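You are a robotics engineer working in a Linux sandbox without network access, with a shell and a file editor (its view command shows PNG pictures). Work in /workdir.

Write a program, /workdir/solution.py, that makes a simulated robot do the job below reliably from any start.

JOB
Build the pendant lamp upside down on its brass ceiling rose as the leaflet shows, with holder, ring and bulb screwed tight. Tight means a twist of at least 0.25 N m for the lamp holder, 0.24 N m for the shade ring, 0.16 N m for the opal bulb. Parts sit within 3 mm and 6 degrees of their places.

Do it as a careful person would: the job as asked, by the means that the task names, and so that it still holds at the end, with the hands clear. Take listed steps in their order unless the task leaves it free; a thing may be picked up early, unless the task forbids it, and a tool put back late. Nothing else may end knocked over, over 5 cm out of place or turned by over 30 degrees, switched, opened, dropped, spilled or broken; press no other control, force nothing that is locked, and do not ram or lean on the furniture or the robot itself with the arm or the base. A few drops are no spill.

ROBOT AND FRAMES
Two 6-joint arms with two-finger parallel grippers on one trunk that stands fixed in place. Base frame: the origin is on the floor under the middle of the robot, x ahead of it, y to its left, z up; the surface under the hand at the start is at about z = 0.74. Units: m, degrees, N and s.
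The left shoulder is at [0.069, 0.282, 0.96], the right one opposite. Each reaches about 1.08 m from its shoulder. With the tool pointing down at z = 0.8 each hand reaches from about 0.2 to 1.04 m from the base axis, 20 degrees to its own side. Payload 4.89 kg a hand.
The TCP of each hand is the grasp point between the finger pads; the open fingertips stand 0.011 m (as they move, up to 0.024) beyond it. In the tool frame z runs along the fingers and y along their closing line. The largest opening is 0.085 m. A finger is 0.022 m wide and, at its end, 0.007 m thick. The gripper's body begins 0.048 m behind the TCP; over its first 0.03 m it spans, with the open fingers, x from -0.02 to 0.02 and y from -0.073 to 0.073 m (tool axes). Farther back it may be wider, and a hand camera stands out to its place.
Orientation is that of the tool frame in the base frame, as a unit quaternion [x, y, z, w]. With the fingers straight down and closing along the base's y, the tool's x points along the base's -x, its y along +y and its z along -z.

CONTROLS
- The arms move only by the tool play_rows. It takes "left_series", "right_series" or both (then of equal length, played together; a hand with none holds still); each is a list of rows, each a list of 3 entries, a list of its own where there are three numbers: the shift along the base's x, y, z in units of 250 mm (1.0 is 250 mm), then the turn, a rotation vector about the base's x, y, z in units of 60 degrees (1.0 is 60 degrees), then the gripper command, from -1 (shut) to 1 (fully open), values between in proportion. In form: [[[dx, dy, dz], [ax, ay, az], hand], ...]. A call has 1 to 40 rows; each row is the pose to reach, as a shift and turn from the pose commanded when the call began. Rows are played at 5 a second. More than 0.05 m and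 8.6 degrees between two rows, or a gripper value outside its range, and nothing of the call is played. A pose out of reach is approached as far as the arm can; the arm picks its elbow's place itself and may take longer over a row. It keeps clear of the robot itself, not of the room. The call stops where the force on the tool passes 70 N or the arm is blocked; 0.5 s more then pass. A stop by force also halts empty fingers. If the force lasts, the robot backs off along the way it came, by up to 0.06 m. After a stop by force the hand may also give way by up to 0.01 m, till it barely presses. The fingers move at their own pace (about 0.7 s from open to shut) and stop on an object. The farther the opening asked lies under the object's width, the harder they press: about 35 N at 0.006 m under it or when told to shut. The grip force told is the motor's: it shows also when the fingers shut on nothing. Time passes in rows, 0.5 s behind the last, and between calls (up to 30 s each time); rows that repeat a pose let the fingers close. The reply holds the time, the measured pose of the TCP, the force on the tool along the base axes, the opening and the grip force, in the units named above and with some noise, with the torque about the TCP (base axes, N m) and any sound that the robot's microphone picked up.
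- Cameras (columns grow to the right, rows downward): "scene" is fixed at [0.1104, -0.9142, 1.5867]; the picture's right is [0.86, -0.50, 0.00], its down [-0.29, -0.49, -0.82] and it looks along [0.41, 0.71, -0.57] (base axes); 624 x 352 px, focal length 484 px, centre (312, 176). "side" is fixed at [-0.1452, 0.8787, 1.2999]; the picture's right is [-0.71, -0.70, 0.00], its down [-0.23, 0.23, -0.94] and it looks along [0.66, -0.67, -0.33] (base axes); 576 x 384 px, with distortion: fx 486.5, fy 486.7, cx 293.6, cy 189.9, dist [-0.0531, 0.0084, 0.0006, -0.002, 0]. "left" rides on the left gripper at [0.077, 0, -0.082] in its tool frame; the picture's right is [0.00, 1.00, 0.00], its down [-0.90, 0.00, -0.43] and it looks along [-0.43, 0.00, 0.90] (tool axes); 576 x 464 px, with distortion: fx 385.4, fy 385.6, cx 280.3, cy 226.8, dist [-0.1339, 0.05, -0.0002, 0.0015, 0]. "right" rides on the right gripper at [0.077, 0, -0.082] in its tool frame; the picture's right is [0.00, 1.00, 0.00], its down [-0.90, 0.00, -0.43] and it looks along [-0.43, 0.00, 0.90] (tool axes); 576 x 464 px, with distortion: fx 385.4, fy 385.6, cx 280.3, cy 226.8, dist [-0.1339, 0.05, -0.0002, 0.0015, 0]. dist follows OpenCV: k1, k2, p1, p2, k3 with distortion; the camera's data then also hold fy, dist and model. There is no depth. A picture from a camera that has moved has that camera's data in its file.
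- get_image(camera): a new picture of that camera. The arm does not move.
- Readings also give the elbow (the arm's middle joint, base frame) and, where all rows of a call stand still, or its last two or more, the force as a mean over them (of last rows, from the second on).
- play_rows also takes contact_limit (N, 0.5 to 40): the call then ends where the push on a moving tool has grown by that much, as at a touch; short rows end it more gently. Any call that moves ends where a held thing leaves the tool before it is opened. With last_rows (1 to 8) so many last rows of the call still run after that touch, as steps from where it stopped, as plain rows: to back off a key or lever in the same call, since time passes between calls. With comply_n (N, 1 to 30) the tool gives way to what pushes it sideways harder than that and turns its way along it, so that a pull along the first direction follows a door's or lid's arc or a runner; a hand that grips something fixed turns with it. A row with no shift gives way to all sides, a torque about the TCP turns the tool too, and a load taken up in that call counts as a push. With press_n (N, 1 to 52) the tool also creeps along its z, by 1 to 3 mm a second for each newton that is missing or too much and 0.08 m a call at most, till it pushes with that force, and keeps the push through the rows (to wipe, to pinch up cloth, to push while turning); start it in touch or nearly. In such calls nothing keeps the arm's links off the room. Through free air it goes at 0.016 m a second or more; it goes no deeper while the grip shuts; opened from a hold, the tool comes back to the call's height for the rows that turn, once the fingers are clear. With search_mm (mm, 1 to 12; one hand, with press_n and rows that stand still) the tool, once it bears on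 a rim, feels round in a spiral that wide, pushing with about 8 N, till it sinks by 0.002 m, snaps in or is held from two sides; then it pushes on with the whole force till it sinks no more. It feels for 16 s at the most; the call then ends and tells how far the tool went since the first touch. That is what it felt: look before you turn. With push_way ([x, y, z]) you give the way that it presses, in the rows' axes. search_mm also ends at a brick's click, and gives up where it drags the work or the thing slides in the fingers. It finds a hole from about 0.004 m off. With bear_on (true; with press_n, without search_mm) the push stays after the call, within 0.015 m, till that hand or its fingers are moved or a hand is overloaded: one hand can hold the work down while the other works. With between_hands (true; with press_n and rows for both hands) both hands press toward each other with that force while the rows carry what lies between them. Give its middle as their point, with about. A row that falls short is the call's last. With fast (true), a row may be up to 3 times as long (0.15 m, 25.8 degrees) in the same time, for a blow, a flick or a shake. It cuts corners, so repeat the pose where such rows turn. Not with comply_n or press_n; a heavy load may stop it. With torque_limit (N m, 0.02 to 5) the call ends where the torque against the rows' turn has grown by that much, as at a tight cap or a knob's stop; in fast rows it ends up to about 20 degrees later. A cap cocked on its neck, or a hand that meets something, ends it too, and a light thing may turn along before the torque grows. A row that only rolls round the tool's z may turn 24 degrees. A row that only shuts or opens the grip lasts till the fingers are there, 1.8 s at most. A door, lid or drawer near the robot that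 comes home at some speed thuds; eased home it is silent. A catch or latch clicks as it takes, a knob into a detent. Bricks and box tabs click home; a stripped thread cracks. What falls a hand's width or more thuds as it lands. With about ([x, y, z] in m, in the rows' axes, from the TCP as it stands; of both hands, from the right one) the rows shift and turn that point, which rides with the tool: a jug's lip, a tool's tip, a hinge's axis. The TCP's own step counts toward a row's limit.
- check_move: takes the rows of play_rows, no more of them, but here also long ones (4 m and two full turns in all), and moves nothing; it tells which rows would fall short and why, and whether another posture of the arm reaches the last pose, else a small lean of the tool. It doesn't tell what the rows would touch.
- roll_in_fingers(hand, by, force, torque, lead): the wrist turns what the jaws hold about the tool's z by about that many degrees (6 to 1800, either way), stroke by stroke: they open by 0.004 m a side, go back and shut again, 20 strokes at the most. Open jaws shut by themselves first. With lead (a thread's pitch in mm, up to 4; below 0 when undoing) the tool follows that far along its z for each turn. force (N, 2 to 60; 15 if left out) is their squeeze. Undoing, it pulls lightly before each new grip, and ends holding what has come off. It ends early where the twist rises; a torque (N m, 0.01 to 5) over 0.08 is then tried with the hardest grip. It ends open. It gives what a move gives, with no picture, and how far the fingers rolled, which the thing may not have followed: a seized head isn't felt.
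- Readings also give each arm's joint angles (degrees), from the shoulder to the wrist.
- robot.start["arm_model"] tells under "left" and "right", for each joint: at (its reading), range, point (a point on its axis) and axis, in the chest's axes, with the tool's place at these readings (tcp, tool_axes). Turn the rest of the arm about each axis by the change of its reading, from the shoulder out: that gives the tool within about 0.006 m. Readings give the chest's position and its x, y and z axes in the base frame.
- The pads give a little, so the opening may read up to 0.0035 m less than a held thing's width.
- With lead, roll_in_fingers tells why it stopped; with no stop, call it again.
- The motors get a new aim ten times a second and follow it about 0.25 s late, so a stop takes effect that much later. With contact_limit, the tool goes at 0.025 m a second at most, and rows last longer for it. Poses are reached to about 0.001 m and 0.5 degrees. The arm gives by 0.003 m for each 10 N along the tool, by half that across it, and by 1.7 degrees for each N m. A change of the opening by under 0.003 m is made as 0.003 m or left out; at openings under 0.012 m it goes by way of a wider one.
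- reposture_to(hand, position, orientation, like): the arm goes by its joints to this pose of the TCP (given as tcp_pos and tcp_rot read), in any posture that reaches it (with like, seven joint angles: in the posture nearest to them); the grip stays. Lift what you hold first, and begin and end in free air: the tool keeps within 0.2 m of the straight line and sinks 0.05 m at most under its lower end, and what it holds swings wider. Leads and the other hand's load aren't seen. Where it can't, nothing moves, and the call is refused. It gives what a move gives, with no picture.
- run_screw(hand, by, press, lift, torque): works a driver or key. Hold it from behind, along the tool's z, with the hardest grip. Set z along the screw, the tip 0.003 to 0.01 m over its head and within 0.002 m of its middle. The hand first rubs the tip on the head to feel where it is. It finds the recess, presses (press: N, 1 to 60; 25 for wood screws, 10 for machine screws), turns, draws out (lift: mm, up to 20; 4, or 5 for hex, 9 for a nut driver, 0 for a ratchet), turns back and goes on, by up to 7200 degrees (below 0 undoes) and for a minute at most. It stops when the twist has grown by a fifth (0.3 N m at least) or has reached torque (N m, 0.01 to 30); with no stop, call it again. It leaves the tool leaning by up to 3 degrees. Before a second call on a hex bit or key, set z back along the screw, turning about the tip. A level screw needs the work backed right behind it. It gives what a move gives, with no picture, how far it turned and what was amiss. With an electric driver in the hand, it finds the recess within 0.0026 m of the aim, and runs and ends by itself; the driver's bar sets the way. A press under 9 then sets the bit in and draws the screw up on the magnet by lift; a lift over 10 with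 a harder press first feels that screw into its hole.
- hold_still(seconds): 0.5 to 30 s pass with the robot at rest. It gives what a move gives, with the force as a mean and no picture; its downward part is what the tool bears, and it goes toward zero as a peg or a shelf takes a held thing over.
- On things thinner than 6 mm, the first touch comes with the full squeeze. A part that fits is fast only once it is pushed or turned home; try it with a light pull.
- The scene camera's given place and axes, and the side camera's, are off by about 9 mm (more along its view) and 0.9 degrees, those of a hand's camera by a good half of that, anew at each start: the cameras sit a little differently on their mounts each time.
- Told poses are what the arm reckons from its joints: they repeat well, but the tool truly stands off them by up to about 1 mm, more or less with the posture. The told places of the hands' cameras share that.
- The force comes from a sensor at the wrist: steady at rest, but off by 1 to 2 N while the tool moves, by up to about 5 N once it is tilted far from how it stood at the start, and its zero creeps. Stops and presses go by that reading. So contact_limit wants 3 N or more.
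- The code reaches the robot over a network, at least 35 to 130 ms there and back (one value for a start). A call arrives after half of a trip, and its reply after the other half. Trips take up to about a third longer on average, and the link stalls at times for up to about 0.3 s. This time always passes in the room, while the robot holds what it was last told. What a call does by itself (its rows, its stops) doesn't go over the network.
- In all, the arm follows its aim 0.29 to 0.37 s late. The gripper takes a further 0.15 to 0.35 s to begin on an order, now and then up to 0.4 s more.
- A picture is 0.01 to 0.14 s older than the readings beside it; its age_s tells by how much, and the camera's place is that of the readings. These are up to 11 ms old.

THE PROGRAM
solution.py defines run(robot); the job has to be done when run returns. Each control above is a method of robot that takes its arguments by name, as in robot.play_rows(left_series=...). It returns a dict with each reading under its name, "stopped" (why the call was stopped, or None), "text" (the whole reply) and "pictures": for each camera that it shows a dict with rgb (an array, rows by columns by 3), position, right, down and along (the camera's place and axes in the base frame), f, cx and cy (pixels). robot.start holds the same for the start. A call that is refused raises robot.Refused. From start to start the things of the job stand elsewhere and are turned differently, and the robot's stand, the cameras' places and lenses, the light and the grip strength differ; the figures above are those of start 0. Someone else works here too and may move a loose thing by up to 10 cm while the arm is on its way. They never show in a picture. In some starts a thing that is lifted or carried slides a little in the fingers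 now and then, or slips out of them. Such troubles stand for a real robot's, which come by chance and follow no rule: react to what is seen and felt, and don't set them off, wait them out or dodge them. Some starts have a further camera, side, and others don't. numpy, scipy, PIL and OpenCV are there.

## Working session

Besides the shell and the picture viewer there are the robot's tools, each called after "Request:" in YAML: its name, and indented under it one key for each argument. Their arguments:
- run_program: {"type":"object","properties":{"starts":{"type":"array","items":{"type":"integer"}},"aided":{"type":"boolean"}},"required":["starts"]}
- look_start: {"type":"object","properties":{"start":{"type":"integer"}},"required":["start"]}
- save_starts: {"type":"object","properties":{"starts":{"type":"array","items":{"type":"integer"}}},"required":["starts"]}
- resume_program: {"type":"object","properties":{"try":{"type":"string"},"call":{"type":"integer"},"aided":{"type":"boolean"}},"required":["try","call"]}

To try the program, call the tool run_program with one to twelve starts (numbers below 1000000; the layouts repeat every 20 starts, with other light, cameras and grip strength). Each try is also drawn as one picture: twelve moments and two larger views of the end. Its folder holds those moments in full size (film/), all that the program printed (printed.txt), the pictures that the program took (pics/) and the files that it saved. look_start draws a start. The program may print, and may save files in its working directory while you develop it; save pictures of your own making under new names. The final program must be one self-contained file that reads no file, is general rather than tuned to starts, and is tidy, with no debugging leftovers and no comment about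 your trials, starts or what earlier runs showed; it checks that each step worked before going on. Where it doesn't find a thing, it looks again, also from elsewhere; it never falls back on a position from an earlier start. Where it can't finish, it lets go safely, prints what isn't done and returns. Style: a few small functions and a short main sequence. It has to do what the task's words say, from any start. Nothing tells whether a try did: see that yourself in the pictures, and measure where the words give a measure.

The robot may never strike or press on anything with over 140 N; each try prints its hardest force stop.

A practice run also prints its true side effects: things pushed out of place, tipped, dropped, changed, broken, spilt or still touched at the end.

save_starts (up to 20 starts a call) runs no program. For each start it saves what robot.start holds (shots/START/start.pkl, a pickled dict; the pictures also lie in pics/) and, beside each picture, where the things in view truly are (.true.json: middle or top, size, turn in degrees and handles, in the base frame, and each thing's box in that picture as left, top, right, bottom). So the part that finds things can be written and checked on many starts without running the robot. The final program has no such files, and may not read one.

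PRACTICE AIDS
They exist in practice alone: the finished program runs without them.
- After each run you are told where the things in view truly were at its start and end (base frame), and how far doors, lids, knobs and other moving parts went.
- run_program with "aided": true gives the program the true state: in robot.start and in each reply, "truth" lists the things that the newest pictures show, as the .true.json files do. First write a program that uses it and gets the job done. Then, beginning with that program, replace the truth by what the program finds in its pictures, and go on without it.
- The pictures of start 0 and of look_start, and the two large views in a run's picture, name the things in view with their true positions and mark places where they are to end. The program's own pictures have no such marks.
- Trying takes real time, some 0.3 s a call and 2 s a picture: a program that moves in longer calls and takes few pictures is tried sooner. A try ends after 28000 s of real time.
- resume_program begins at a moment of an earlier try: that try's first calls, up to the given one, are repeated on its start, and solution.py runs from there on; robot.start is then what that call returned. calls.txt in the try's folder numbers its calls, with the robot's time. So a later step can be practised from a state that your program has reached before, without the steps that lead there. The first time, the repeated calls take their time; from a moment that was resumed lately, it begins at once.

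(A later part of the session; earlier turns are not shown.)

Request:
run_program:
  starts: [46,47,49,38]
  aided: true

```text
start 46: the program ran to its end; ended at 1505 s after 944 calls; force stops 0; side effects: none; picture: runs/025_start46/film.png
truly, at the start (base frame, m): brass ceiling rose middle [0.629, 0.155, 0.789], turned 27.0 degrees; brass collar middle [0.748, 0.434, 0.748], turned -142.0 degrees; walnut sleeve middle [0.895, 0.422, 0.757], turned -107.0 degrees; knurled spacer middle [0.66, 0.324, 0.747], turned -87.0 degrees; brass gallery middle [0.771, 0.247, 0.75], turned 165.0 degrees; shade gasket middle [0.878, 0.282, 0.757], turned -89.0 degrees; shade gasket middle [0.88, 0.19, 0.757], turned -89.0 degrees; green glass shade middle [0.803, 0.033, 0.764], turned 93.0 degrees; lamp holder middle [0.783, 0.354, 0.768], turned -103.0 degrees; shade ring middle [0.904, -0.161, 0.747], turned 23.0 degrees; opal bulb middle [0.644, -0.048, 0.761], turned 174.0 degrees; bulb holder middle [0.665, -0.21, 0.752], turned -90.0 degrees
truly, at the end (base frame, m): brass ceiling rose middle [0.628, 0.158, 0.789], turned -31.0 degrees; brass collar middle [0.628, 0.159, 0.77], turned 44.0 degrees; walnut sleeve middle [0.628, 0.159, 0.795], turned -141.0 degrees; knurled spacer middle [0.627, 0.159, 0.819], turned -138.0 degrees; brass gallery middle [0.628, 0.159, 0.836], turned 34.0 degrees; shade gasket middle [0.628, 0.158, 0.856], turned 8.0 degrees; shade gasket middle [0.627, 0.159, 0.864], turned -30.0 degrees; green glass shade middle [0.627, 0.16, 0.882], turned 42.0 degrees; lamp holder middle [0.628, 0.158, 0.857], turned 65.0 degrees; shade ring middle [0.628, 0.158, 0.873], turned 30.0 degrees; opal bulb middle [0.628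, 0.158, 0.904], turned -142.0 degrees
Trouble: test drop collar.
Trouble: test drop sleeve.
Trouble: test drop spacer.
Trouble: test drop gallery.
Trouble: the left arm stopped in row 4 (left hand): the held thing left the tool; the commanded pose is now th
Trouble: test drop holder.
Trouble: test drop gasket.
Trouble: the fingers met something on their way to the gasket.
Trouble: test drop ring.
The lamp is built.

start 47: the program ran to its end; ended at 2444 s after 1701 calls; force stops 0; side effects: none; picture: runs/025_start47/film.png
truly, at the start (base frame, m): brass ceiling rose middle [0.783, -0.021, 0.789], turned 144.0 degrees; brass collar middle [0.75, 0.327, 0.748], turned 106.0 degrees; walnut sleeve middle [0.638, -0.133, 0.757], turned -72.0 degrees; knurled spacer middle [0.646, 0.223, 0.747], turned -91.0 degrees; brass gallery middle [0.594, 0.048, 0.75], turned -102.0 degrees; shade gasket middle [0.782, 0.216, 0.757], turned -76.0 degrees; shade gasket middle [0.804, 0.127, 0.757], turned -76.0 degrees; green glass shade middle [0.744, -0.286, 0.764], turned -72.0 degrees; lamp holder middle [0.536, 0.2, 0.768], turned 40.0 degrees; shade ring middle [0.577, -0.411, 0.747], turned 119.0 degrees; opal bulb middle [0.545, -0.121, 0.761], turned 155.0 degrees; bulb holder middle [0.565, -0.31, 0.752], turned -90.0 degrees
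truly, at the end (base frame, m): brass ceiling rose middle [0.779, -0.018, 0.789], turned 68.0 degrees; brass collar middle [0.779, -0.017, 0.77], turned 38.0 degrees; walnut sleeve middle [0.778, -0.018, 0.795], turned -40.0 degrees; knurled spacer middle [0.779, -0.017, 0.819], turned -167.0 degrees; brass gallery middle [0.779, -0.018, 0.836], turned 143.0 degrees; shade gasket middle [0.779, -0.017, 0.856], turned 95.0 degrees; shade gasket middle [0.728, -0.013, 0.875], turned 169.0 degrees; green glass shade middle [0.777, -0.017, 0.882], turned 107.0 degrees; lamp holder middle [0.779, -0.018, 0.857], turned -121.0 degrees; shade ring middle [0.779, -0.018, 0.869], turned 21.0 degrees; opal bulb middle [0.779, -0.018, 0.904], turned 131.0 degrees; bulb holder middle [0.566, -0.31, 0.752], turned -90.0 degrees
Trouble: test drop collar.
Trouble: test drop sleeve.
Trouble: test drop spacer.
Trouble: test drop gallery.
Trouble: test drop holder.
Trouble: test drop gasket.
Trouble: test drop ring.
Trouble: the ring doesn't go on.
Trouble: the ring doesn't go on.
The lamp is built.

start 49: the program ran to its end; ended at 505 s after 301 calls; force stops 0; side effects: lamp collar on the floor; picture: runs/025_start49/film.png
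truly, at the start (base frame, m): brass ceiling rose middle [0.844, 0.04, 0.789], turned -80.0 degrees; brass collar middle [0.74, 0.065, 0.748], turned -88.0 degrees; walnut sleeve middle [0.907, 0.153, 0.757], turned 52.0 degrees; knurled spacer middle [0.894, 0.332, 0.747], turned 36.0 degrees; brass gallery middle [0.71, -0.01, 0.75], turned -29.0 degrees; shade gasket middle [0.714, 0.323, 0.757], turned -89.0 degrees; shade gasket middle [0.716, 0.231, 0.757], turned -89.0 degrees; green glass shade middle [0.831, -0.164, 0.764], turned -91.0 degrees; lamp holder middle [0.642, 0.419, 0.768], turned 179.0 degrees; shade ring middle [0.601, -0.003, 0.747], turned 83.0 degrees; opal bulb middle [0.702, -0.182, 0.76], turned 32.0 degrees; gasket holder middle [0.715, 0.277, 0.747], turned -89.0 degrees; bulb holder middle [0.615, -0.21, 0.752], turned -90.0 degrees
truly, at the end (base frame, m): brass ceiling rose middle [0.812, -0.015, 0.789], turned -80.0 degrees; brass collar middle [-0.89, 0.865, 0.017], turned -127.0 degrees; walnut sleeve middle [0.907, 0.153, 0.757], turned 52.0 degrees; knurled spacer middle [0.894, 0.332, 0.747], turned 36.0 degrees; brass gallery middle [0.71, -0.01, 0.75], turned -29.0 degrees; shade gasket middle [0.714, 0.323, 0.757], turned -89.0 degrees; shade gasket middle [0.716, 0.231, 0.757], turned -89.0 degrees; green glass shade middle [0.831, -0.164, 0.764], turned -91.0 degrees; lamp holder middle [0.642, 0.419, 0.768], turned 179.0 degrees; shade ring middle [0.601, -0.003, 0.747], turned 83.0 degrees; opal bulb middle [0.615, -0.21, 0.781], turned 174.0 degrees; bulb holder middle [0.615, -0.21, 0.752], turned -90.0 degrees
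Trouble: test drop collar.
Trouble: the collar is out of reach.
Trouble: the collar is out of reach.
Trouble: the collar is out of reach.
Trouble: the collar is out of reach.
Not fitted: collar, sleeve, spacer, gallery, holder, gasket, shade, gasket, ring, bulb.

start 38: the program ran to its end; ended at 1513 s after 929 calls; force stops 0; side effects: none; picture: runs/025_start38/film.png
truly, at the start (base frame, m): brass ceiling rose middle [0.844, -0.083, 0.789], turned -42.0 degrees; brass collar middle [0.677, -0.173, 0.748], turned -130.0 degrees; walnut sleeve middle [0.83, 0.133, 0.757], turned 56.0 degrees; knurled spacer middle [0.758, 0.201, 0.747], turned -138.0 degrees; brass gallery middle [0.705, -0.076, 0.75], turned 64.0 degrees; shade gasket middle [0.934, 0.158, 0.757], turned -93.0 degrees; shade gasket middle [0.929, 0.067, 0.757], turned -93.0 degrees; green glass shade middle [0.875, -0.337, 0.764], turned 11.0 degrees; lamp holder middle [0.793, 0.059, 0.768], turned 28.0 degrees; shade ring middle [0.611, -0.088, 0.747], turned 135.0 degrees; opal bulb middle [0.687, -0.518, 0.761], turned -176.0 degrees; bulb holder middle [0.665, -0.36, 0.752], turned -90.0 degrees
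truly, at the end (base frame, m): brass ceiling rose middle [0.803, -0.045, 0.789], turned -74.0 degrees; brass collar middle [0.803, -0.045, 0.77], turned 125.0 degrees; walnut sleeve middle [0.803, -0.045, 0.795], turned -166.0 degrees; knurled spacer middle [0.804, -0.045, 0.819], turned -168.0 degrees; brass gallery middle [0.803, -0.046, 0.836], turned 67.0 degrees; shade gasket middle [0.804, -0.045, 0.856], turned -144.0 degrees; shade gasket middle [0.887, 0.046, 0.75], turned -86.0 degrees; green glass shade middle [0.803, -0.045, 0.882], turned 28.0 degrees; lamp holder middle [0.803, -0.045, 0.857], turned 126.0 degrees; shade ring middle [0.611, -0.088, 0.747], turned 135.0 degrees; opal bulb middle [0.665, -0.36, 0.78], turned 160.0 degrees; bulb holder middle [0.665, -0.36, 0.752], turned -90.0 degrees
Trouble: test drop collar.
Trouble: test drop sleeve.
Trouble: test drop spacer.
Trouble: test drop gallery.
Trouble: test drop holder.
Trouble: test drop gasket.
Trouble: the gasket is nowhere to be seen.
Trouble: the gasket is nowhere to be seen.
Trouble: the gasket is nowhere to be seen.
Trouble: the gasket is nowhere to be seen.
Trouble: the gasket is nowhere to be seen.
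Not fitted: gasket, ring, bulb.
```

```bash
cd /workdir && ls && cat mk.sh && wc -l src/* && cat src/a_shapes.py src/b_view.py
```

```text
__pycache__
dr.sh
last.sh
mk.sh
old
pics
runs
shots
solution.py
src
start0
tmp
tools
tr.sh
#!/bin/bash
cd /workdir; cat src/a_*.py src/b_*.py src/c_*.py src/d_*.py "$@" tools/dev.py > solution.py; python3 -m py_compile solution.py
  186 src/a_shapes.py
  272 src/b_view.py
  159 src/c_arm.py
  530 src/d_job.py
 1147 total
"""Builds the pendant lamp upside down on its ceiling rose."""
from collections import namedtuple
from itertools import permutations, product

import cv2
import numpy as np
from scipy.optimize import least_squares
from scipy.spatial import cKDTree
from scipy.spatial.transform import Rotation as Rot

MM = 0.001
TABLE = 0.74
X, Y, UP = np.eye(3)
DOWN = Rot.from_quat([0, 1, 0, 0])
CAMERA_AT = np.array([0.077, 0, -0.081])
CAMERA_AXES = np.array([[0, 1, 0], [-0.9027, 0, -0.4303], [-0.4303, 0, 0.9027]]).T

# Half sections of the turned parts in mm: radius, height, and 1 where the corner shows as a line
# (-1 where it runs round a square).
SECTIONS = {name: np.array(corners, float) for name, corners in {
    "rose": [(0, 0, 0), (54.6, 0.5, 0), (55.1, 11.7, 1), (45, 15, 0), (33, 17.5, 0), (22, 19, 1),
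             (20.1, 21.9, 1), (4.8, 22, 0), (4.8, 97.6, 0), (4.3, 99, 1), (0, 99, 0)],
    "collar": [(5.5, 0, 0), (18, 0.7, 0), (18, 15, 0), (17.2, 16, 1), (5.9, 16, 0), (5.3, 15, 1)],
    "sleeve": [(5.4, 0, 0), (14, 0.8, 0), (14, 33.3, 1), (13.3, 34, 0), (5.9, 34, 0), (5.3, 33.3, 1)],
    "spacer": [(5.3, 0, 0), (11.4, 0.7, 0), (11.5, 12.9, 0), (10.4, 14, 0), (6.2, 14, 0), (5.2, 13, 1)],
    "gallery": [(6, 0, 0), (27, 0, 0), (29, 2, 0), (29.1, 20, 1), (27, 20, 1), (27, 3, 0), (6.3, 3, 1)],
    "holder": [(0, 0, 0), (18.6, 1, 0), (18.6, 20.7, 0), (28, 20.7, 0), (28.1, 24.8, 1), (19.6, 25, 0),
               (19.6, 53.5, 0), (17.6, 56, 0), (14.5, 56, 0), (13.4, 54.8, 1), (13.4, 35.5, 0),
               (3.8, 35.5, 1), (0, 35.5, 0)],
    "ring": [(20.4, 0, 0), (26, 0.6, 0), (25.9, 14.6, 1), (23, 15, 0), (20.2, 14.2, 1)],
    "gasket": [(20.5, 0, 0), (27.7, 0.2, 0), (27.9, 3.9, 1), (20.2, 3.9, 1)],
    "shade": [(20.5, 0, 0), (40, 0, 0), (58, 6, 0), (73.6, 16.1, 0), (78.8, 27.1, 0), (80.3, 48, 1),
              (76.8, 48, 1), (75.5, 30, 0), (69, 18, 0), (56, 9, 0), (40, 3.7, 0), (20.5, 3.7, 1)],
    "bulb": [(0, 0, 0), (10, 0, 0), (12.6, 0.9, 0), (13.1, 19.6, 1), (13.7, 20, 0), (14.7, 25.2, 0),
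             (22.3, 40.5, 0), (23.9, 51.5, 0), (20.3, 63, 0), (12, 71.3, 0), (0, 74.2, 0)],
    "block": [(13.4, 0, 0), (40, 0, -1), (40, 24, -1), (13.5, 24, 1)],
    "board": [(0, 0, 0), (55, 0, 0), (55, 4, 0), (0, 4, 0)],
    "bar": [(0, 0, 0), *((8.5, z, 0) for z in range(0, 77, 4)), (0, 76, 0)],
}.items()}

# How a part is held: the width between the pads, and how high and how far off its axis the fingertips are.
# Its rests are the tilts of its axis, each with the height of its foot, in which it may lie about.
Part = namedtuple("Part", "colour width tips off_axis rests")
PARTS = {
    "rose": Part("brass", 0.0096, 0.060, 0, [(0, 0)]),
    "collar": Part("brass", 0.036, 0.008, 0, [(0, 0), (90, 0.018), (25, 0.009)]),
    "sleeve": Part("walnut", 0.028, 0.012, 0, [(0, 0), (90, 0.014), (65, 0.014)]),
    "spacer": Part("black", 0.023, 0.004, 0, [(0, 0), (90, 0.0115), (20, 0.012)]),
    "gallery": Part("brass", 0.058, 0.005, 0, [(0, 0), (180, 0.02), (90, 0.029), (20, 0.01), (160, 0.029)]),
    "holder": Part("black", 0.039, 0.031, 0, [(0, 0), (180, 0.056), (106.5, 0.034), (64.5, 0.0164)]),
    "gasket": Part("white", 0.008, -0.001, 0.0235, [(0, 0.015), (0, 0), (20, 0.013), (10, 0.004)]),
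    "shade": Part("green", 0.0035, 0.030, 0.0773, [(0, 0), (12, 0.009)]),
    "ring": Part("brass", 0.052, 0.006, 0, [(0, 0), (90, 0.026), (25, 0.011)]),
    "bulb": Part("white", 0.0478, 0.035, 0, [(77.4, 0.0128), (0, 0.004)]),
    "block": Part("oak", 0.06, 0.03, 0, [(0, 0)]),
}
REVERSIBLE = ("collar", "sleeve", "spacer", "ring")

# The leaflet's steps. Heights over the table: the mouth that the part's foot has to pass, where the foot
# comes to rest when lowered, and its seat. Screwed parts have a pitch and a least twist.
Step = namedtuple("Step", "kind mouth rest seat pitch twist", defaults=(0, 0))
STEPS = [
    Step("collar", 0.099, 0.022, 0.022),
    Step("sleeve", 0.099, 0.038, 0.038),
    Step("spacer", 0.099, 0.072, 0.072),
    Step("gallery", 0.099, 0.086, 0.086),
    Step("holder", 0.099, 0.0936, 0.089, 0.001, 0.25),
    Step("gasket", 0.145, 0.146, 0.114),
    Step("shade", 0.145, 0.118, 0.118),
    Step("gasket", 0.145, 0.146, 0.122),
    Step("ring", 0.145, 0.137, 0.126, 0.0025, 0.24),
    Step("bulb", 0.145, 0.138, 0.127, 0.0036, 0.16),
]
INTO_BLOCK = Step("bulb", 0.024, 0.008, 0.004)


def unit(v):
    return v / (np.linalg.norm(v, axis=-1, keepdims=True) + 1e-12)


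def turn(axis, degrees):
    return Rot.from_rotvec(unit(np.asarray(axis, float)) * degrees, degrees=True)


def apart(a, b):
    """Distance between two places as seen from above."""
    return np.linalg.norm((np.asarray(a) - b)[..., :2], axis=-1)


def at_height(place, z):
    return np.array([place[0], place[1], z])


def tip_reach(gap):
    """How far the fingertips stand beyond the TCP at this opening."""
    return np.sqrt(0.057 ** 2 - (gap / 2 - 0.006) ** 2) - 0.033


def section_raster(section):
    raster = np.zeros((440, 360), np.uint8)
    cv2.fillPoly(raster, [np.round(section[:, :2] * 4 + [4, 8]).astype(np.int32)], 1)
    raster[:, :4] = raster[:, 4:5]
    return cv2.erode(raster, np.ones((3, 3), np.uint8)) > 0


RASTERS = {name: section_raster(section) for name, section in SECTIONS.items()}


class Body:
    """A turned part: the middle of its foot and the direction of its axis."""

    def __init__(self, kind, foot, axis=UP):
        self.kind, self.foot, self.axis = kind, np.array(foot, float), unit(np.array(axis, float))
        self.radius, self.height = SECTIONS[kind][:, :2].max(0) * MM
        self.middle = self.along(self.height / 2)
        self.tilt = np.degrees(np.arccos(np.clip(self.axis[2], -1, 1)))
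        side = unit(np.cross([0.001, 1, 0.002], self.axis))
        self.frame = np.c_[side, np.cross(self.axis, side), self.axis]
        self.support, self.score, self.view = 0.0, 0.0, None

    def along(self, height):
        return self.foot + self.axis * height

    def moved(self, shift, spin=Rot.identity(), pivot=None):
        pivot = self.middle if pivot is None else pivot
        return Body(self.kind, pivot + shift + spin.apply(self.foot - pivot), spin.apply(self.axis))

    def flipped(self):
        return Body(self.kind, self.along(self.height), -self.axis)

    def contains(self, points):
        local = (points - self.foot) @ self.frame * 4 / MM
        rows = np.clip(local[..., 2] + 8.5, 0, 439).astype(int)
        return RASTERS[self.kind][rows, np.minimum(np.hypot(local[..., 0], local[..., 1]) + 4.5, 359).astype(int)]

    def rings(self, count=24):
        """Points round every corner of the section; of the bulb, round its glass alone."""
        angle = np.linspace(0, 2 * np.pi, count, endpoint=False)
        r, z, line = SECTIONS[self.kind].T[:, :, None] * MM
        r = np.where(line < 0, r / np.maximum(abs(np.cos(angle)), abs(np.sin(angle))), r)
        z = np.maximum(z, 0.02) if self.kind == "bulb" else z
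        return self.foot + np.stack([r * np.cos(angle), r * np.sin(angle), z + 0 * angle], -1) @ self.frame.T

    def skin(self, count=24):
        """Points round the middle of every face."""
        rings = self.rings(count)
        return (rings + np.roll(rings, 1, 0)) / 2

    def outline(self, eye):
        """Points and tangents of the lines that the part shows toward the eye, hidden ones included."""
        local = (eye - self.foot) @ self.frame / MM
        away, bearing = np.hypot(*local[:2]), np.arctan2(local[1], local[0])
        section = SECTIONS[self.kind]
        steps = np.roll(section, -1, 0) - section

        def faces(i, angle):
            return steps[i, 1] * (away * np.cos(angle - bearing) - section[i, 0]) > steps[i, 0] * (local[2] - section[i, 1])

        found = []
        for i, ((r, z, line), (dr, dz, _)) in enumerate(zip(section, steps)):
            if line < 0:
                continue
            angle = np.linspace(0, 2 * np.pi, int(20 + 3 * r), endpoint=False)
            before, after = faces(i - 1, angle), faces(i, angle)
            found += [(r, z, a, 0, 0, 1) for a in angle[(before != after) | (before & (line > 0))] if r > 0]
            grazing = (dr * (local[2] - z) / dz + r) / away if dz else 2
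            if abs(grazing) < 1 and r + r + dr > 0:
                count = max(1, int(np.hypot(dr, dz) / 2))
                found += [(r + t * dr, z + t * dz, bearing + side * np.arccos(grazing), dr, dz, 0)
                          for t in (np.arange(count) + 0.5) / count for side in (1, -1)]
        r, z, angle, dr, dz, around = np.array(found).T
        c, s = np.cos(angle), np.sin(angle)
        points = self.foot + np.c_[r * c, r * s, z] * MM @ self.frame.T
        return points, unit(np.c_[dr * c - around * s, dr * s + around * c, dz]) @ self.frame.T


def resting(kind, floor=TABLE):
    """For each of a part's rests a list of the part in it, pointing all ways."""
    return [[Body(kind, UP * (floor + z), (turn(UP, yaw) * turn(Y, tilt)).apply(UP))
             for yaw in range(0, 360, 20 if tilt % 180 else 360)] for tilt, z in PARTS[kind].rests]


def cloud(bodies):
    return np.vstack([points.reshape(-1, 3) for body in bodies for points in (body.rings(64), body.skin(64), body.foot)])


class View:
    """A picture of a hand camera. The mount is the camera's shift and turn from its told place."""

    def __init__(self, picture, tcp, gap, mount, grey=None):
        self.picture, self.tcp, self.gap = picture, np.array(tcp), gap
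        self.told = Rot.from_matrix(np.c_[picture["right"], picture["down"], picture["along"]]).as_matrix()
        self.tool = Rot.from_matrix(self.told @ CAMERA_AXES.T)
        self.set_mount(mount)
        self.tones = cv2.GaussianBlur(np.sqrt(picture["rgb"].astype(np.float32) + 4), (0, 0), 0.8)
        self.slopes = np.stack(np.gradient(self.tones, axis=(1, 0)), -1)
        self.open = self.past_fingers(1.2 * MM if mount.any() else 7 * MM)
        self.grey = np.median(self.tones[self.open], axis=0) if grey is None else grey
        self.colours = self.sort_colours()

    def set_mount(self, mount):
        self.axes = self.told @ Rot.from_rotvec(mount[3:]).as_matrix()
        self.eye = self.tcp + self.tool.apply(CAMERA_AT) + self.told @ mount[:3]

    def sort_colours(self):
        """A mask for each material, by its colour against the table's grey."""
        red, green, blue = np.moveaxis(2 * np.log(self.tones / self.grey), 2, 0)
        light, ruddy, yellow = (red + green + blue) / 3, red - green, green - blue
        cold = ruddy < -0.14
        warm = ~cold & ((ruddy + yellow > 0.28) | (yellow > 0.2))
        masks = {"green": cold, "brass": warm & (yellow > 1.85 * ruddy),
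                 "oak": warm & (yellow < 1.85 * ruddy) & (light > -0.7),
                 "walnut": warm & (yellow < 1.25 * ruddy) & (light < -0.15),
                 "black": ~warm & ~cold & (light < -0.55), "white": ~warm & ~cold & (light > 0.28)}
        return {name: mask & self.open for name, mask in masks.items()}

    def past_fingers(self, margin):
        """The mask of the pixels that the gripper doesn't hide."""
        mask = np.ones(self.tones.shape[:2], np.uint8)
        pad, tip = self.gap / 2 - margin, tip_reach(self.gap) + margin
        finger = (0.011, [(pad, tip), (pad + 0.013 + 2 * margin, tip), (pad, tip - 0.04), (pad + 0.019 + 2 * margin, tip - 0.04)])
        links = (0.016, [(pad + 0.001, tip - 0.039), (pad + 0.034 + 2 * margin, tip - 0.043), (0.075, -0.05), (min(pad + 0.001, 0.02), -0.05)])
        for side in (1, -1):
            for half, corners in (finger, links):
                box = [(x, side * y, z) for y, z in corners for x in (half + margin, -half - margin)]
                pixels = self.project(self.tcp + self.tool.apply(box)).astype(np.int32)
                cv2.fillConvexPoly(mask, cv2.convexHull(pixels), 0)
        mask[:3] = mask[-3:] = mask[:, :3] = mask[:, -3:] = 0
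        return mask > 0

    def project(self, points):
        p = self.picture
        local = (points - self.eye) @ self.axes
        x, y = np.moveaxis(local[..., :2] / np.maximum(local[..., 2:], 0.005), -1, 0)
        k1, k2, p1, p2, k3 = p.get("dist", np.zeros(5))
        r = np.minimum(x * x + y * y, 1.5)
        gain = 1 + r * (k1 + r * (k2 + r * k3))
        u = x * gain + 2 * p1 * x * y + p2 * (r + 2 * x * x)
        v = y * gain + p1 * (r + 2 * y * y) + 2 * p2 * x * y
        return np.stack([u * p["f"] + p["cx"], v * p.get("fy", p["f"]) + p["cy"]], -1)

    def nudge(self, point, pixels):
        """The level shift that moves a point by so many pixels."""
        rates = (self.project(point + MM * np.array([X, Y])) - self.project(point)) / MM
        return np.r_[np.linalg.lstsq(rates.T, pixels, rcond=None)[0], 0]

    def ground(self, pixel, z):
        """The place at this height that a pixel shows."""
        p = self.picture
        ray = self.axes @ [(pixel[0] - p["cx"]) / p["f"], (pixel[1] - p["cy"]) / p["f"], 1]
        place = self.eye + ray * (z - self.eye[2]) / min(ray[2], -0.1)
        return place + self.nudge(place, pixel - self.project(place))

    def shadow(self, body):
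        """The mask of the pixels that a part covers."""
        mask, rings = np.zeros(self.open.shape, np.uint8), np.round(self.project(body.rings()) * 8).astype(np.int32)
        quads = np.stack([rings, np.roll(rings, 1, 0), np.roll(rings, (1, 1), (0, 1)), np.roll(rings, 1, 1)], 2)
        for quad in quads.reshape(-1, 4, 2):
            cv2.fillConvexPoly(mask, quad, 1, shift=3)
        return (mask > 0) & self.open

    def shows(self, body):
        """The share of a part that lies in the picture, clear of the fingers."""
        return read(self.open, self.project(body.rings())).mean()

    def sees(self, points, solids):
        """Which points are hidden neither by the gripper nor by these parts."""
        rays = points[:, None] + unit(self.eye - points)[:, None] * np.r_[1:30:0.7, 30:160:1.5][:, None] * MM
        seen = read(self.open, self.project(points))
        for solid in solids:
            seen[seen] = ~solid.contains(rays[seen]).any(1)
        return seen

    def paint(self, body, others=()):
        """The share of a part's visible faces that has its colour."""
        skin = body.skin()
        pixels = self.project(skin)
        areas = abs(np.linalg.det(np.stack([pixels - self.project(body.rings()), pixels - np.roll(pixels, 1, 1)], -1)))
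        areas *= self.sees(skin.reshape(-1, 3), [body, *others]).reshape(areas.shape)
        return (areas * read(self.colours[PARTS[body.kind].colour], pixels)).sum() / max(areas.sum(), 1)

    def lines(self, body, others=()):
        """The visible points of a part's outline, their pixels, and the outline's normals there."""
        points, tangents = body.outline(self.eye)
        seen = self.sees(points, [body, *others])
        points, pixels = points[seen], self.project(points[seen])
        ahead = unit(self.project(points + 0.1 * MM * tangents[seen]) - pixels)
        return points, pixels, ahead[:, ::-1] * [1, -1]

    def edges(self, pixels, normals, width):
        """Along each normal: how many pixels off the likeliest edge lies, and a weight for it."""
        if not len(pixels):
            return np.zeros(0), np.zeros(0)
        offsets = np.arange(-width - 1, width + 1.01, 0.25)
        spots = (pixels[:, None] + normals[:, None] * offsets[:, None]).astype(np.float32)
        tones = cv2.remap(self.tones, spots[..., 0], spots[..., 1], cv2.INTER_CUBIC, borderMode=cv2.BORDER_REPLICATE)
        rise = np.linalg.norm(tones[:, 4:] - tones[:, :-4], axis=2)
        before, here, after, offsets = rise[:, :-2], rise[:, 1:-1], rise[:, 2:], offsets[3:-3]
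        peaks = (here >= before) & (here > after)
        best = np.arange(len(pixels)), (peaks * here * np.exp(-(offsets / width) ** 2)).argmax(1)
        fine = 0.125 * (before - after)[best] / np.minimum((before - 2 * here + after)[best], -1e-6)
        return offsets[best[1]] + fine * peaks[best], np.clip(here[best] / 0.4 - 0.25, 0, 1) * peaks[best]

    def pull(self, points, normals, pivot):
        """Pixels along the normals for each unit of shift and of turn about the pivot."""
        rates = (self.project(points[:, None] + 1e-5 * np.eye(3)) - self.project(points)[:, None]) / 1e-5
        across = (rates * normals[:, None]).sum(2)
        return np.c_[across, np.cross(points - pivot, across)]


def read(image, pixels):
    """The image's values at these pixels, or at the nearest of its border."""
    columns = np.clip(pixels[..., 0] + 0.5, 0, image.shape[1] - 1).astype(int)
    return image[np.clip(pixels[..., 1] + 0.5, 0, image.shape[0] - 1).astype(int), columns]


def freedoms(shifts=(), turns=()):
    """Ways in which a part may be off, one to a row, each as long as is likely (m, degrees)."""
    return np.array([np.r_[s, 0, 0, 0] for s in shifts] + [np.r_[0, 0, 0, np.radians(t)] for t in turns])


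def slide(view, body, first, second, others=()):
    """Shifts a part by up to these two vectors to where its outline best meets the picture's edges."""
    points, pixels, normals = view.lines(body, others)
    if len(points) < 10:
        return body
    keep = slice(None, None, 1 + len(points) // 150)
    moves = [view.project(points[keep] + way) - pixels[keep] for way in (first, second)]
    counts = [2 * int(min(np.linalg.norm(m, axis=1).mean() / 1.3, 22)) + 3 for m in moves]
    a, b = (g.ravel() for g in np.meshgrid(*[np.linspace(-1, 1, n) for n in counts]))
    slopes = read(view.slopes, pixels[keep] + a[:, None, None] * moves[0] + b[:, None, None] * moves[1])
    across, along = (np.linalg.norm(np.einsum("gpcd,pd->gpc", slopes, n), axis=2)
                     for n in (normals[keep], normals[keep, ::-1] * [1, -1]))
    best = np.tanh(np.maximum(across - along, 0) / 0.7).mean(1).argmax()
    return body.moved(a[best] * first + b[best] * second)


def fit(view, body, ways, others=()):
    """Moves a part in the given ways onto the edges; its support is the share of its outline found."""
    widths = (3, 2, 1.5, 1.5)
    if body.kind == "shade":  # so large that the least tilt shows
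        ways, widths = np.r_[ways, freedoms([UP * MM], [X, Y])], (8, 5, 3, 2, 1.5)
    total, support = np.zeros(len(ways)), 0.0
    for width in widths:
        points, pixels, normals = view.lines(body, others)
        if len(points) < 20:
            return body.moved(0)
        rates, step = view.pull(points, normals, body.middle) @ ways.T, 0 * total
        offsets, strength = view.edges(pixels, normals, width)
        for _ in range(4):
            weighted = rates.T * strength / (1 + ((offsets - rates @ step) / (0.3 * width)) ** 2)
            step = np.linalg.solve(weighted @ rates + np.eye(len(ways)), weighted @ offsets - total)
        total, twist = total + step, step @ ways
        body = body.moved(twist[:3], Rot.from_rotvec(twist[3:]))
        support = np.mean(strength * (abs(offsets - rates @ step) < 0.9))
    body.support, body.view = support, view
    return body


def overlap(a, b):
    return np.count_nonzero(a & b) / max(np.count_nonzero(a | b), 1)


def cover(view, body, centre):
    """Shifts a part, level, till the middle of its shadow lies on a pixel."""
    body = body.moved(view.ground(centre, body.middle[2]) - body.middle)
    for _ in range(2):
        sums = cv2.moments(view.shadow(body).view(np.uint8))
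        if sums["m00"]:
            body = body.moved(view.nudge(body.middle, centre - np.array([sums["m10"], sums["m01"]]) / sums["m00"]))
    return body


def refine(view, body, reach, others=()):
    """A resting part, moved level onto its edges in the picture."""
    new = fit(view, slide(view, body, X * reach, Y * reach, others), freedoms([X * 0.01, Y * 0.01], [UP * 10]), others)
    level = Body(body.kind, at_height(new.foot, body.foot[2]), body.axis if body.tilt < 1 else new.axis)
    level.support, level.view = new.support, view
    return level


def refine_freely(view, body, reach, others=()):
    """The same, but at any height and slant if that fits clearly better: a fallen part may lean on something."""
    free = level = refine(view, body, reach, others)
    for _ in range(0 if body.kind in ("rose", "block") else 3):
        free = fit(view, free, freedoms(np.eye(3) * 5 * MM, np.eye(3) * 3), others)
    differs = abs(free.middle[2] - level.middle[2]) > 2.5 * MM or free.axis @ level.axis < 0.993
    return free if differs and free.support > level.support + 0.1 and cloud([free])[:, 2].min() > TABLE - 6 * MM else level


def unexplained(view, colour, things):
    """The mask of a colour, without what these things account for."""
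    known = np.zeros(view.open.shape, np.uint8)
    for thing in sorted(things, key=lambda thing: thing.foot[2]):
        known[view.shadow(thing)] = PARTS[thing.kind].colour == colour
    return view.colours[colour] & (cv2.dilate(known, np.ones((5, 5))) == 0)


def sightings(view, poses, others=(), improve=refine):
    """The patches of a part's colour that have its shape too, as parts scored by how well they match."""
    colour = unexplained(view, PARTS[poses[0].kind].colour, others)
    _, labels, stats, centres = cv2.connectedComponentsWithStats(colour.view(np.uint8))
    for label in np.flatnonzero(stats[1:, 4] > 60) + 1:
        place = view.ground(centres[label], poses[0].middle[2])
        across = np.ptp(view.project(poses[0].moved(place - poses[0].middle).rings()), axis=(0, 1)).max()
        if not 0.55 < stats[label, 2:4].max() / across < 1.6:
            continue
        patch = labels == label
        body = max((cover(view, pose, centres[label]) for pose in poses), key=lambda b: overlap(view.shadow(b), patch))
        if overlap(view.shadow(body), patch) > 0.25:
            body = improve(view, body, min(body.radius / 2, 0.014), others)
            body.score = body.support * np.sqrt(overlap(view.shadow(body), patch)) * view.shows(body)
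            yield body


def landmarks(views, shapes, *details):
    """The sightings in these pictures in groups, one for each thing, the surest first."""
    groups = []
    for body in sorted((b for view in views for poses in shapes for b in sightings(view, poses, *details)), key=lambda b: -b.score):
        near = [group for group in groups if apart(group[0].middle, body.middle) < max(group[0].radius, 0.025)]
        if body.score > 0.3 and not near:
            groups.append([body])
        elif body.score > 0.3 and near[0][0].kind == body.kind:
            near[0].append(body)
    return groups


def solve_mount(views, groups):
    """The camera's mount with which each thing shows at one place from all sides, the things, and the usual miss."""
    seen = [(i, b.view, b.along(0.015), b.view.project(b.along(0.015))) for i, group in enumerate(groups) for b in group]

    def misses(guess):
        for view in views:
            view.set_mount(guess[:6])
        places = guess[6:].reshape(-1, 2)
        pixels = [view.project(at_height(places[i], point[2])) - pixel for i, view, point, pixel in seen]
        return np.concatenate([guess[:6] * 30] + pixels)

    first = np.concatenate([np.zeros(6)] + [group[0].foot[:2] for group in groups])
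    best = least_squares(misses, first, loss="soft_l1", f_scale=0.3, x_scale=MM).x
    things = [group[0].moved(at_height(place - group[0].foot[:2], 0)) for group, place in zip(groups, best[6:].reshape(-1, 2))]
    return best[:6], things, np.percentile(abs(misses(best)), 80)


def calibrate(views):
    """The mount from the things in these pictures, or None where they don't agree on one."""
    shapes = [resting(kind)[0] for kind in PARTS if kind not in ("bulb", "gasket")]
    groups = [group for group in landmarks(views, shapes) if group[0].score > 0.6]
    for reach in (4 * MM, 2 * MM, 0):
        if not groups:
            return None
        mount, things, miss = solve_mount(views, groups)
        if reach:
            groups = [[refine(view, thing, reach) for view in views if view.shows(thing) > 0.6] for thing in things]
            groups = list(filter(None, ([body for body in group if body.support > 0.6] for group in groups)))
    return mount if miss < 0.7 and len({body.view for group in groups for body in group}) >= len(views) - 1 else None
```

```bash
cd /workdir && cat src/c_arm.py
```

```text
class Trouble(Exception):
    """A step didn't work."""


def need(condition, complaint):
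    if not condition:
        raise Trouble(complaint)


def hand_balls(gap):
    """Centres and radii of balls that fill the hand, in the tool's frame."""
    pad, tip = gap / 2, tip_reach(gap)
    finger = [(x, pad + 0.004, tip - z, 0.0045 + z / 12) for x in (-0.007, 0.007) for z in (0.004, 0.014, 0.026)]
    finger += [(0, pad + 0.02, tip - 0.058, 0.019), (0, 0.054, -0.072, 0.019)]
    trunk = [(0, 0, -0.07, 0.022), (0.082, 0, -0.098, 0.022), (-0.045, 0, -0.1, 0.022)]
    return np.r_[finger, np.multiply(finger, [1, -1, 1, 1]), trunk, [(0, 0, z, 0.042) for z in (-0.13, -0.165, -0.2, -0.242)]]


class Arm:
    """One arm, moved by absolute poses of its TCP. What it holds is a part in the tool's frame."""

    def __init__(self, robot, side):
        self.robot, self.side, self.sign = robot, side, 1 if side == "left" else -1
        self.mount, self.grey, self.held = np.zeros(6), None, None
        self.note(robot.start)
        self.aim, self.aim_rot, self.opening = self.pos, self.rot, self.gap
        self.shoulder = np.add(robot.start["arm_model"][side]["point"][0], robot.start["chest position"])
        self.home = self.shoulder + [0.42, 0.06 * self.sign, 0.12]

    def note(self, reply):
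        def reading(name):
            return np.array(reply[f"{self.side}_{name}"], float)
        self.reply = reply
        self.pos, self.rot = reading("tcp_pos"), Rot.from_quat(reading("tcp_rot"))
        self.force, self.torque = reading("wrist_force"), reading("ft_torque")
        self.gap, self.squeeze = float(reading("finger_gap")), float(reading("grip_force"))
        self.wrist = self.sign * reading("joint angles")[-1]

    def wrist_joint(self, pos, rot):
        """For a pose: the first wrist joint's place from the shoulder, its axis, and the link from it to the hand."""
        ahead = rot.apply(UP)
        centre = pos - 0.242 * ahead - self.shoulder
        bearing = np.arctan2(centre[1], centre[0]) + self.sign * np.arcsin(0.133 / max(apart(centre, 0), 0.14))
        across = np.array([-np.sin(bearing), np.cos(bearing), 0])
        link = unit(np.cross(ahead, across))
        return centre - 0.1 * link, across, link

    def posture(self, pos, rot):
        """How far a pose stretches the two long links, and how far it turns the wrist to the left."""
        (joint, across, link), (back, _, ahead) = self.wrist_joint(pos, rot), rot.as_matrix().T
        return np.linalg.norm(np.cross(joint, across)), np.degrees(np.arctan2(np.cross(link, back) @ ahead, -link @ back))

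    def crowding(self, tree, pos, rot, gap):
        """How near the hand and wrist, as a set of balls, come to the table and to the points in this tree."""
        joint, across, _ = self.wrist_joint(pos, rot)
        balls = hand_balls(gap)
        centres = np.r_[pos + rot.apply(balls[:, :3]), self.shoulder + joint + self.sign * np.outer([0, 0.07, 0.14], across)]
        radii = np.r_[balls[:, 3], [0.045] * 3]
        room = np.minimum(tree.query(centres)[0], np.where(radii > 0.01, centres[:, 2] - TABLE, 1)) - radii
        return np.sum(40 * np.maximum(0.012 + radii / 2 - room, 0) + 1000 * np.maximum(0.002 + radii / 8 - room, 0))

    def strain(self, pos, rot):
        """How awkward a pose is; 100 and more where it is out of reach."""
        stretch, wrist = self.posture(pos, rot)
        return stretch + 100 * max(stretch - 0.785, 0) + (wrist / 120) ** 2 + 100 * (stretch > 0.808 or abs(wrist) > 168)

    def in_reach(self, pos, rot):
        """This place, drawn toward the shoulder as far as need be."""
        inward = unit(at_height(self.shoulder - pos, 0))
        return pos + inward * 1.1 * max(self.posture(pos, rot)[0] - 0.8, 0)

    def play(self, steps, **options):
        """Plays (shift, turn in degrees) rows from the aimed pose; tells whether all were played."""
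        grip = float(np.clip(self.opening / 0.0425 - 1, -1, 1))
        rows = [[(shift / 0.25).tolist(), (spin / 60).tolist(), grip] for shift, spin in steps]
        self.note(self.robot.play_rows(**{f"{self.side}_series": rows}, **options))
        self.aim, self.aim_rot = self.aim + steps[-1][0], Rot.from_rotvec(steps[-1][1], degrees=True) * self.aim_rot
        strayed = np.linalg.norm(self.aim - self.pos) > 1.5 * MM or (self.aim_rot * self.rot.inv()).magnitude() > 0.02
        if self.reply["stopped"] or (strayed and np.linalg.norm(self.force) < 3):
            self.aim, self.aim_rot = self.pos, self.rot
        elif "press_n" in options:
            self.aim = self.pos - UP * (1 + 0.3 * self.force[2]) * MM
        return not self.reply["stopped"]

    def go(self, pos, rot=None, speed=0.2, **options):
        """Goes straight to a pose. With a contact limit, it tells whether it went all the way."""
        rot = self.aim_rot if rot is None else rot
        while True:
            shift, spin = pos - self.aim, (rot * self.aim_rot.inv()).as_rotvec(degrees=True)
            count = int(max(np.linalg.norm(shift) / speed, np.linalg.norm(spin) / 40) * 5) + 1
            done = self.play([(shift * i / count, spin * i / count) for i in range(1, min(count, 40) + 1)], **options)
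            need(done or options, f"the {self.side} arm {self.reply['stopped']}")
            if count <= 40 or not done:
                return done

    def rise(self, z):
        """Goes up to a height, straight as far as the arm reaches."""
        heights = np.linspace(self.aim[2], z, int(abs(z - self.aim[2]) / 0.025) + 2)[1:]
        if z > self.aim[2] + MM:
            way = [(self.in_reach(at_height(self.aim, height), self.aim_rot) - self.aim, np.zeros(3)) for height in heights]
            need(self.play(way), f"the {self.side} arm {self.reply['stopped']}")

    def settle(self, pos, rot):
        """Goes to a pose and takes out what the joints' friction leaves."""
        self.go(pos, rot, speed=0.08)
        for _ in range(3):
            if apart(pos, self.pos) < 0.25 * MM:
                break
            self.go(self.aim + 0.8 * at_height(pos - self.pos, 0))
        need(apart(pos, self.pos) < 2.5 * MM, f"the {self.side} arm falls short")

    def touch_down(self, z):
        """Lowers the TCP toward a height till it meets something; tells whether it got there."""
        return self.go(at_height(self.aim, z), speed=0.015, contact_limit=4)

    def spin(self, degrees, pace=20, **options):
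        """Turns the tool to the left about its own axis."""
        count, axis = int(abs(degrees) / pace) + 1, -self.aim_rot.apply(UP)
        return self.play([(np.zeros(3), axis * degrees * i / count) for i in range(1, count + 1)], **options)

    def stay(self, rows=1, **options):
        return self.play([(np.zeros(3), np.zeros(3))] * rows, **options)

    def open(self, opening):
        self.opening, self.held = opening, None
        self.stay()
        self.aim, self.aim_rot = self.pos, self.rot

    def shut_on(self, kind):
        """Shuts the fingers on a part, on the bulb no harder than need be, and waits till they press."""
        for opening in PARTS[kind].width - np.array([4.5, 7.6, 10.7]) * MM if kind == "bulb" else (0, 0):
            self.opening = opening
            self.stay()
            self.stay(3)
            if self.squeeze > 13:
                break
        need(self.grips(kind), f"the fingers didn't get hold of the {kind}")

    def grips(self, kind):
        return self.squeeze > 8 and self.gap > 1.5 * MM and abs(self.gap - PARTS[kind].width) < 5 * MM

    def load(self):
        """What it holds, in the base frame."""
        return self.held.moved(self.pos, self.rot, np.zeros(3))

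    def look(self):
        picture = self.robot.get_image(camera=self.side)["pictures"][self.side]
        view = View(picture, self.pos, self.gap, self.mount, self.grey)
        self.grey = view.grey
        return view


def obstacles(bodies):
    """A search tree of points on these parts and in the space under them."""
    points = cloud(bodies)
    points = np.vstack([points - UP * drop for drop in np.arange(0, 0.17, 0.006)])
    return cKDTree(np.unique(np.round(points[points[:, 2] > TABLE] / (2 * MM)), axis=0) * 2 * MM)
```

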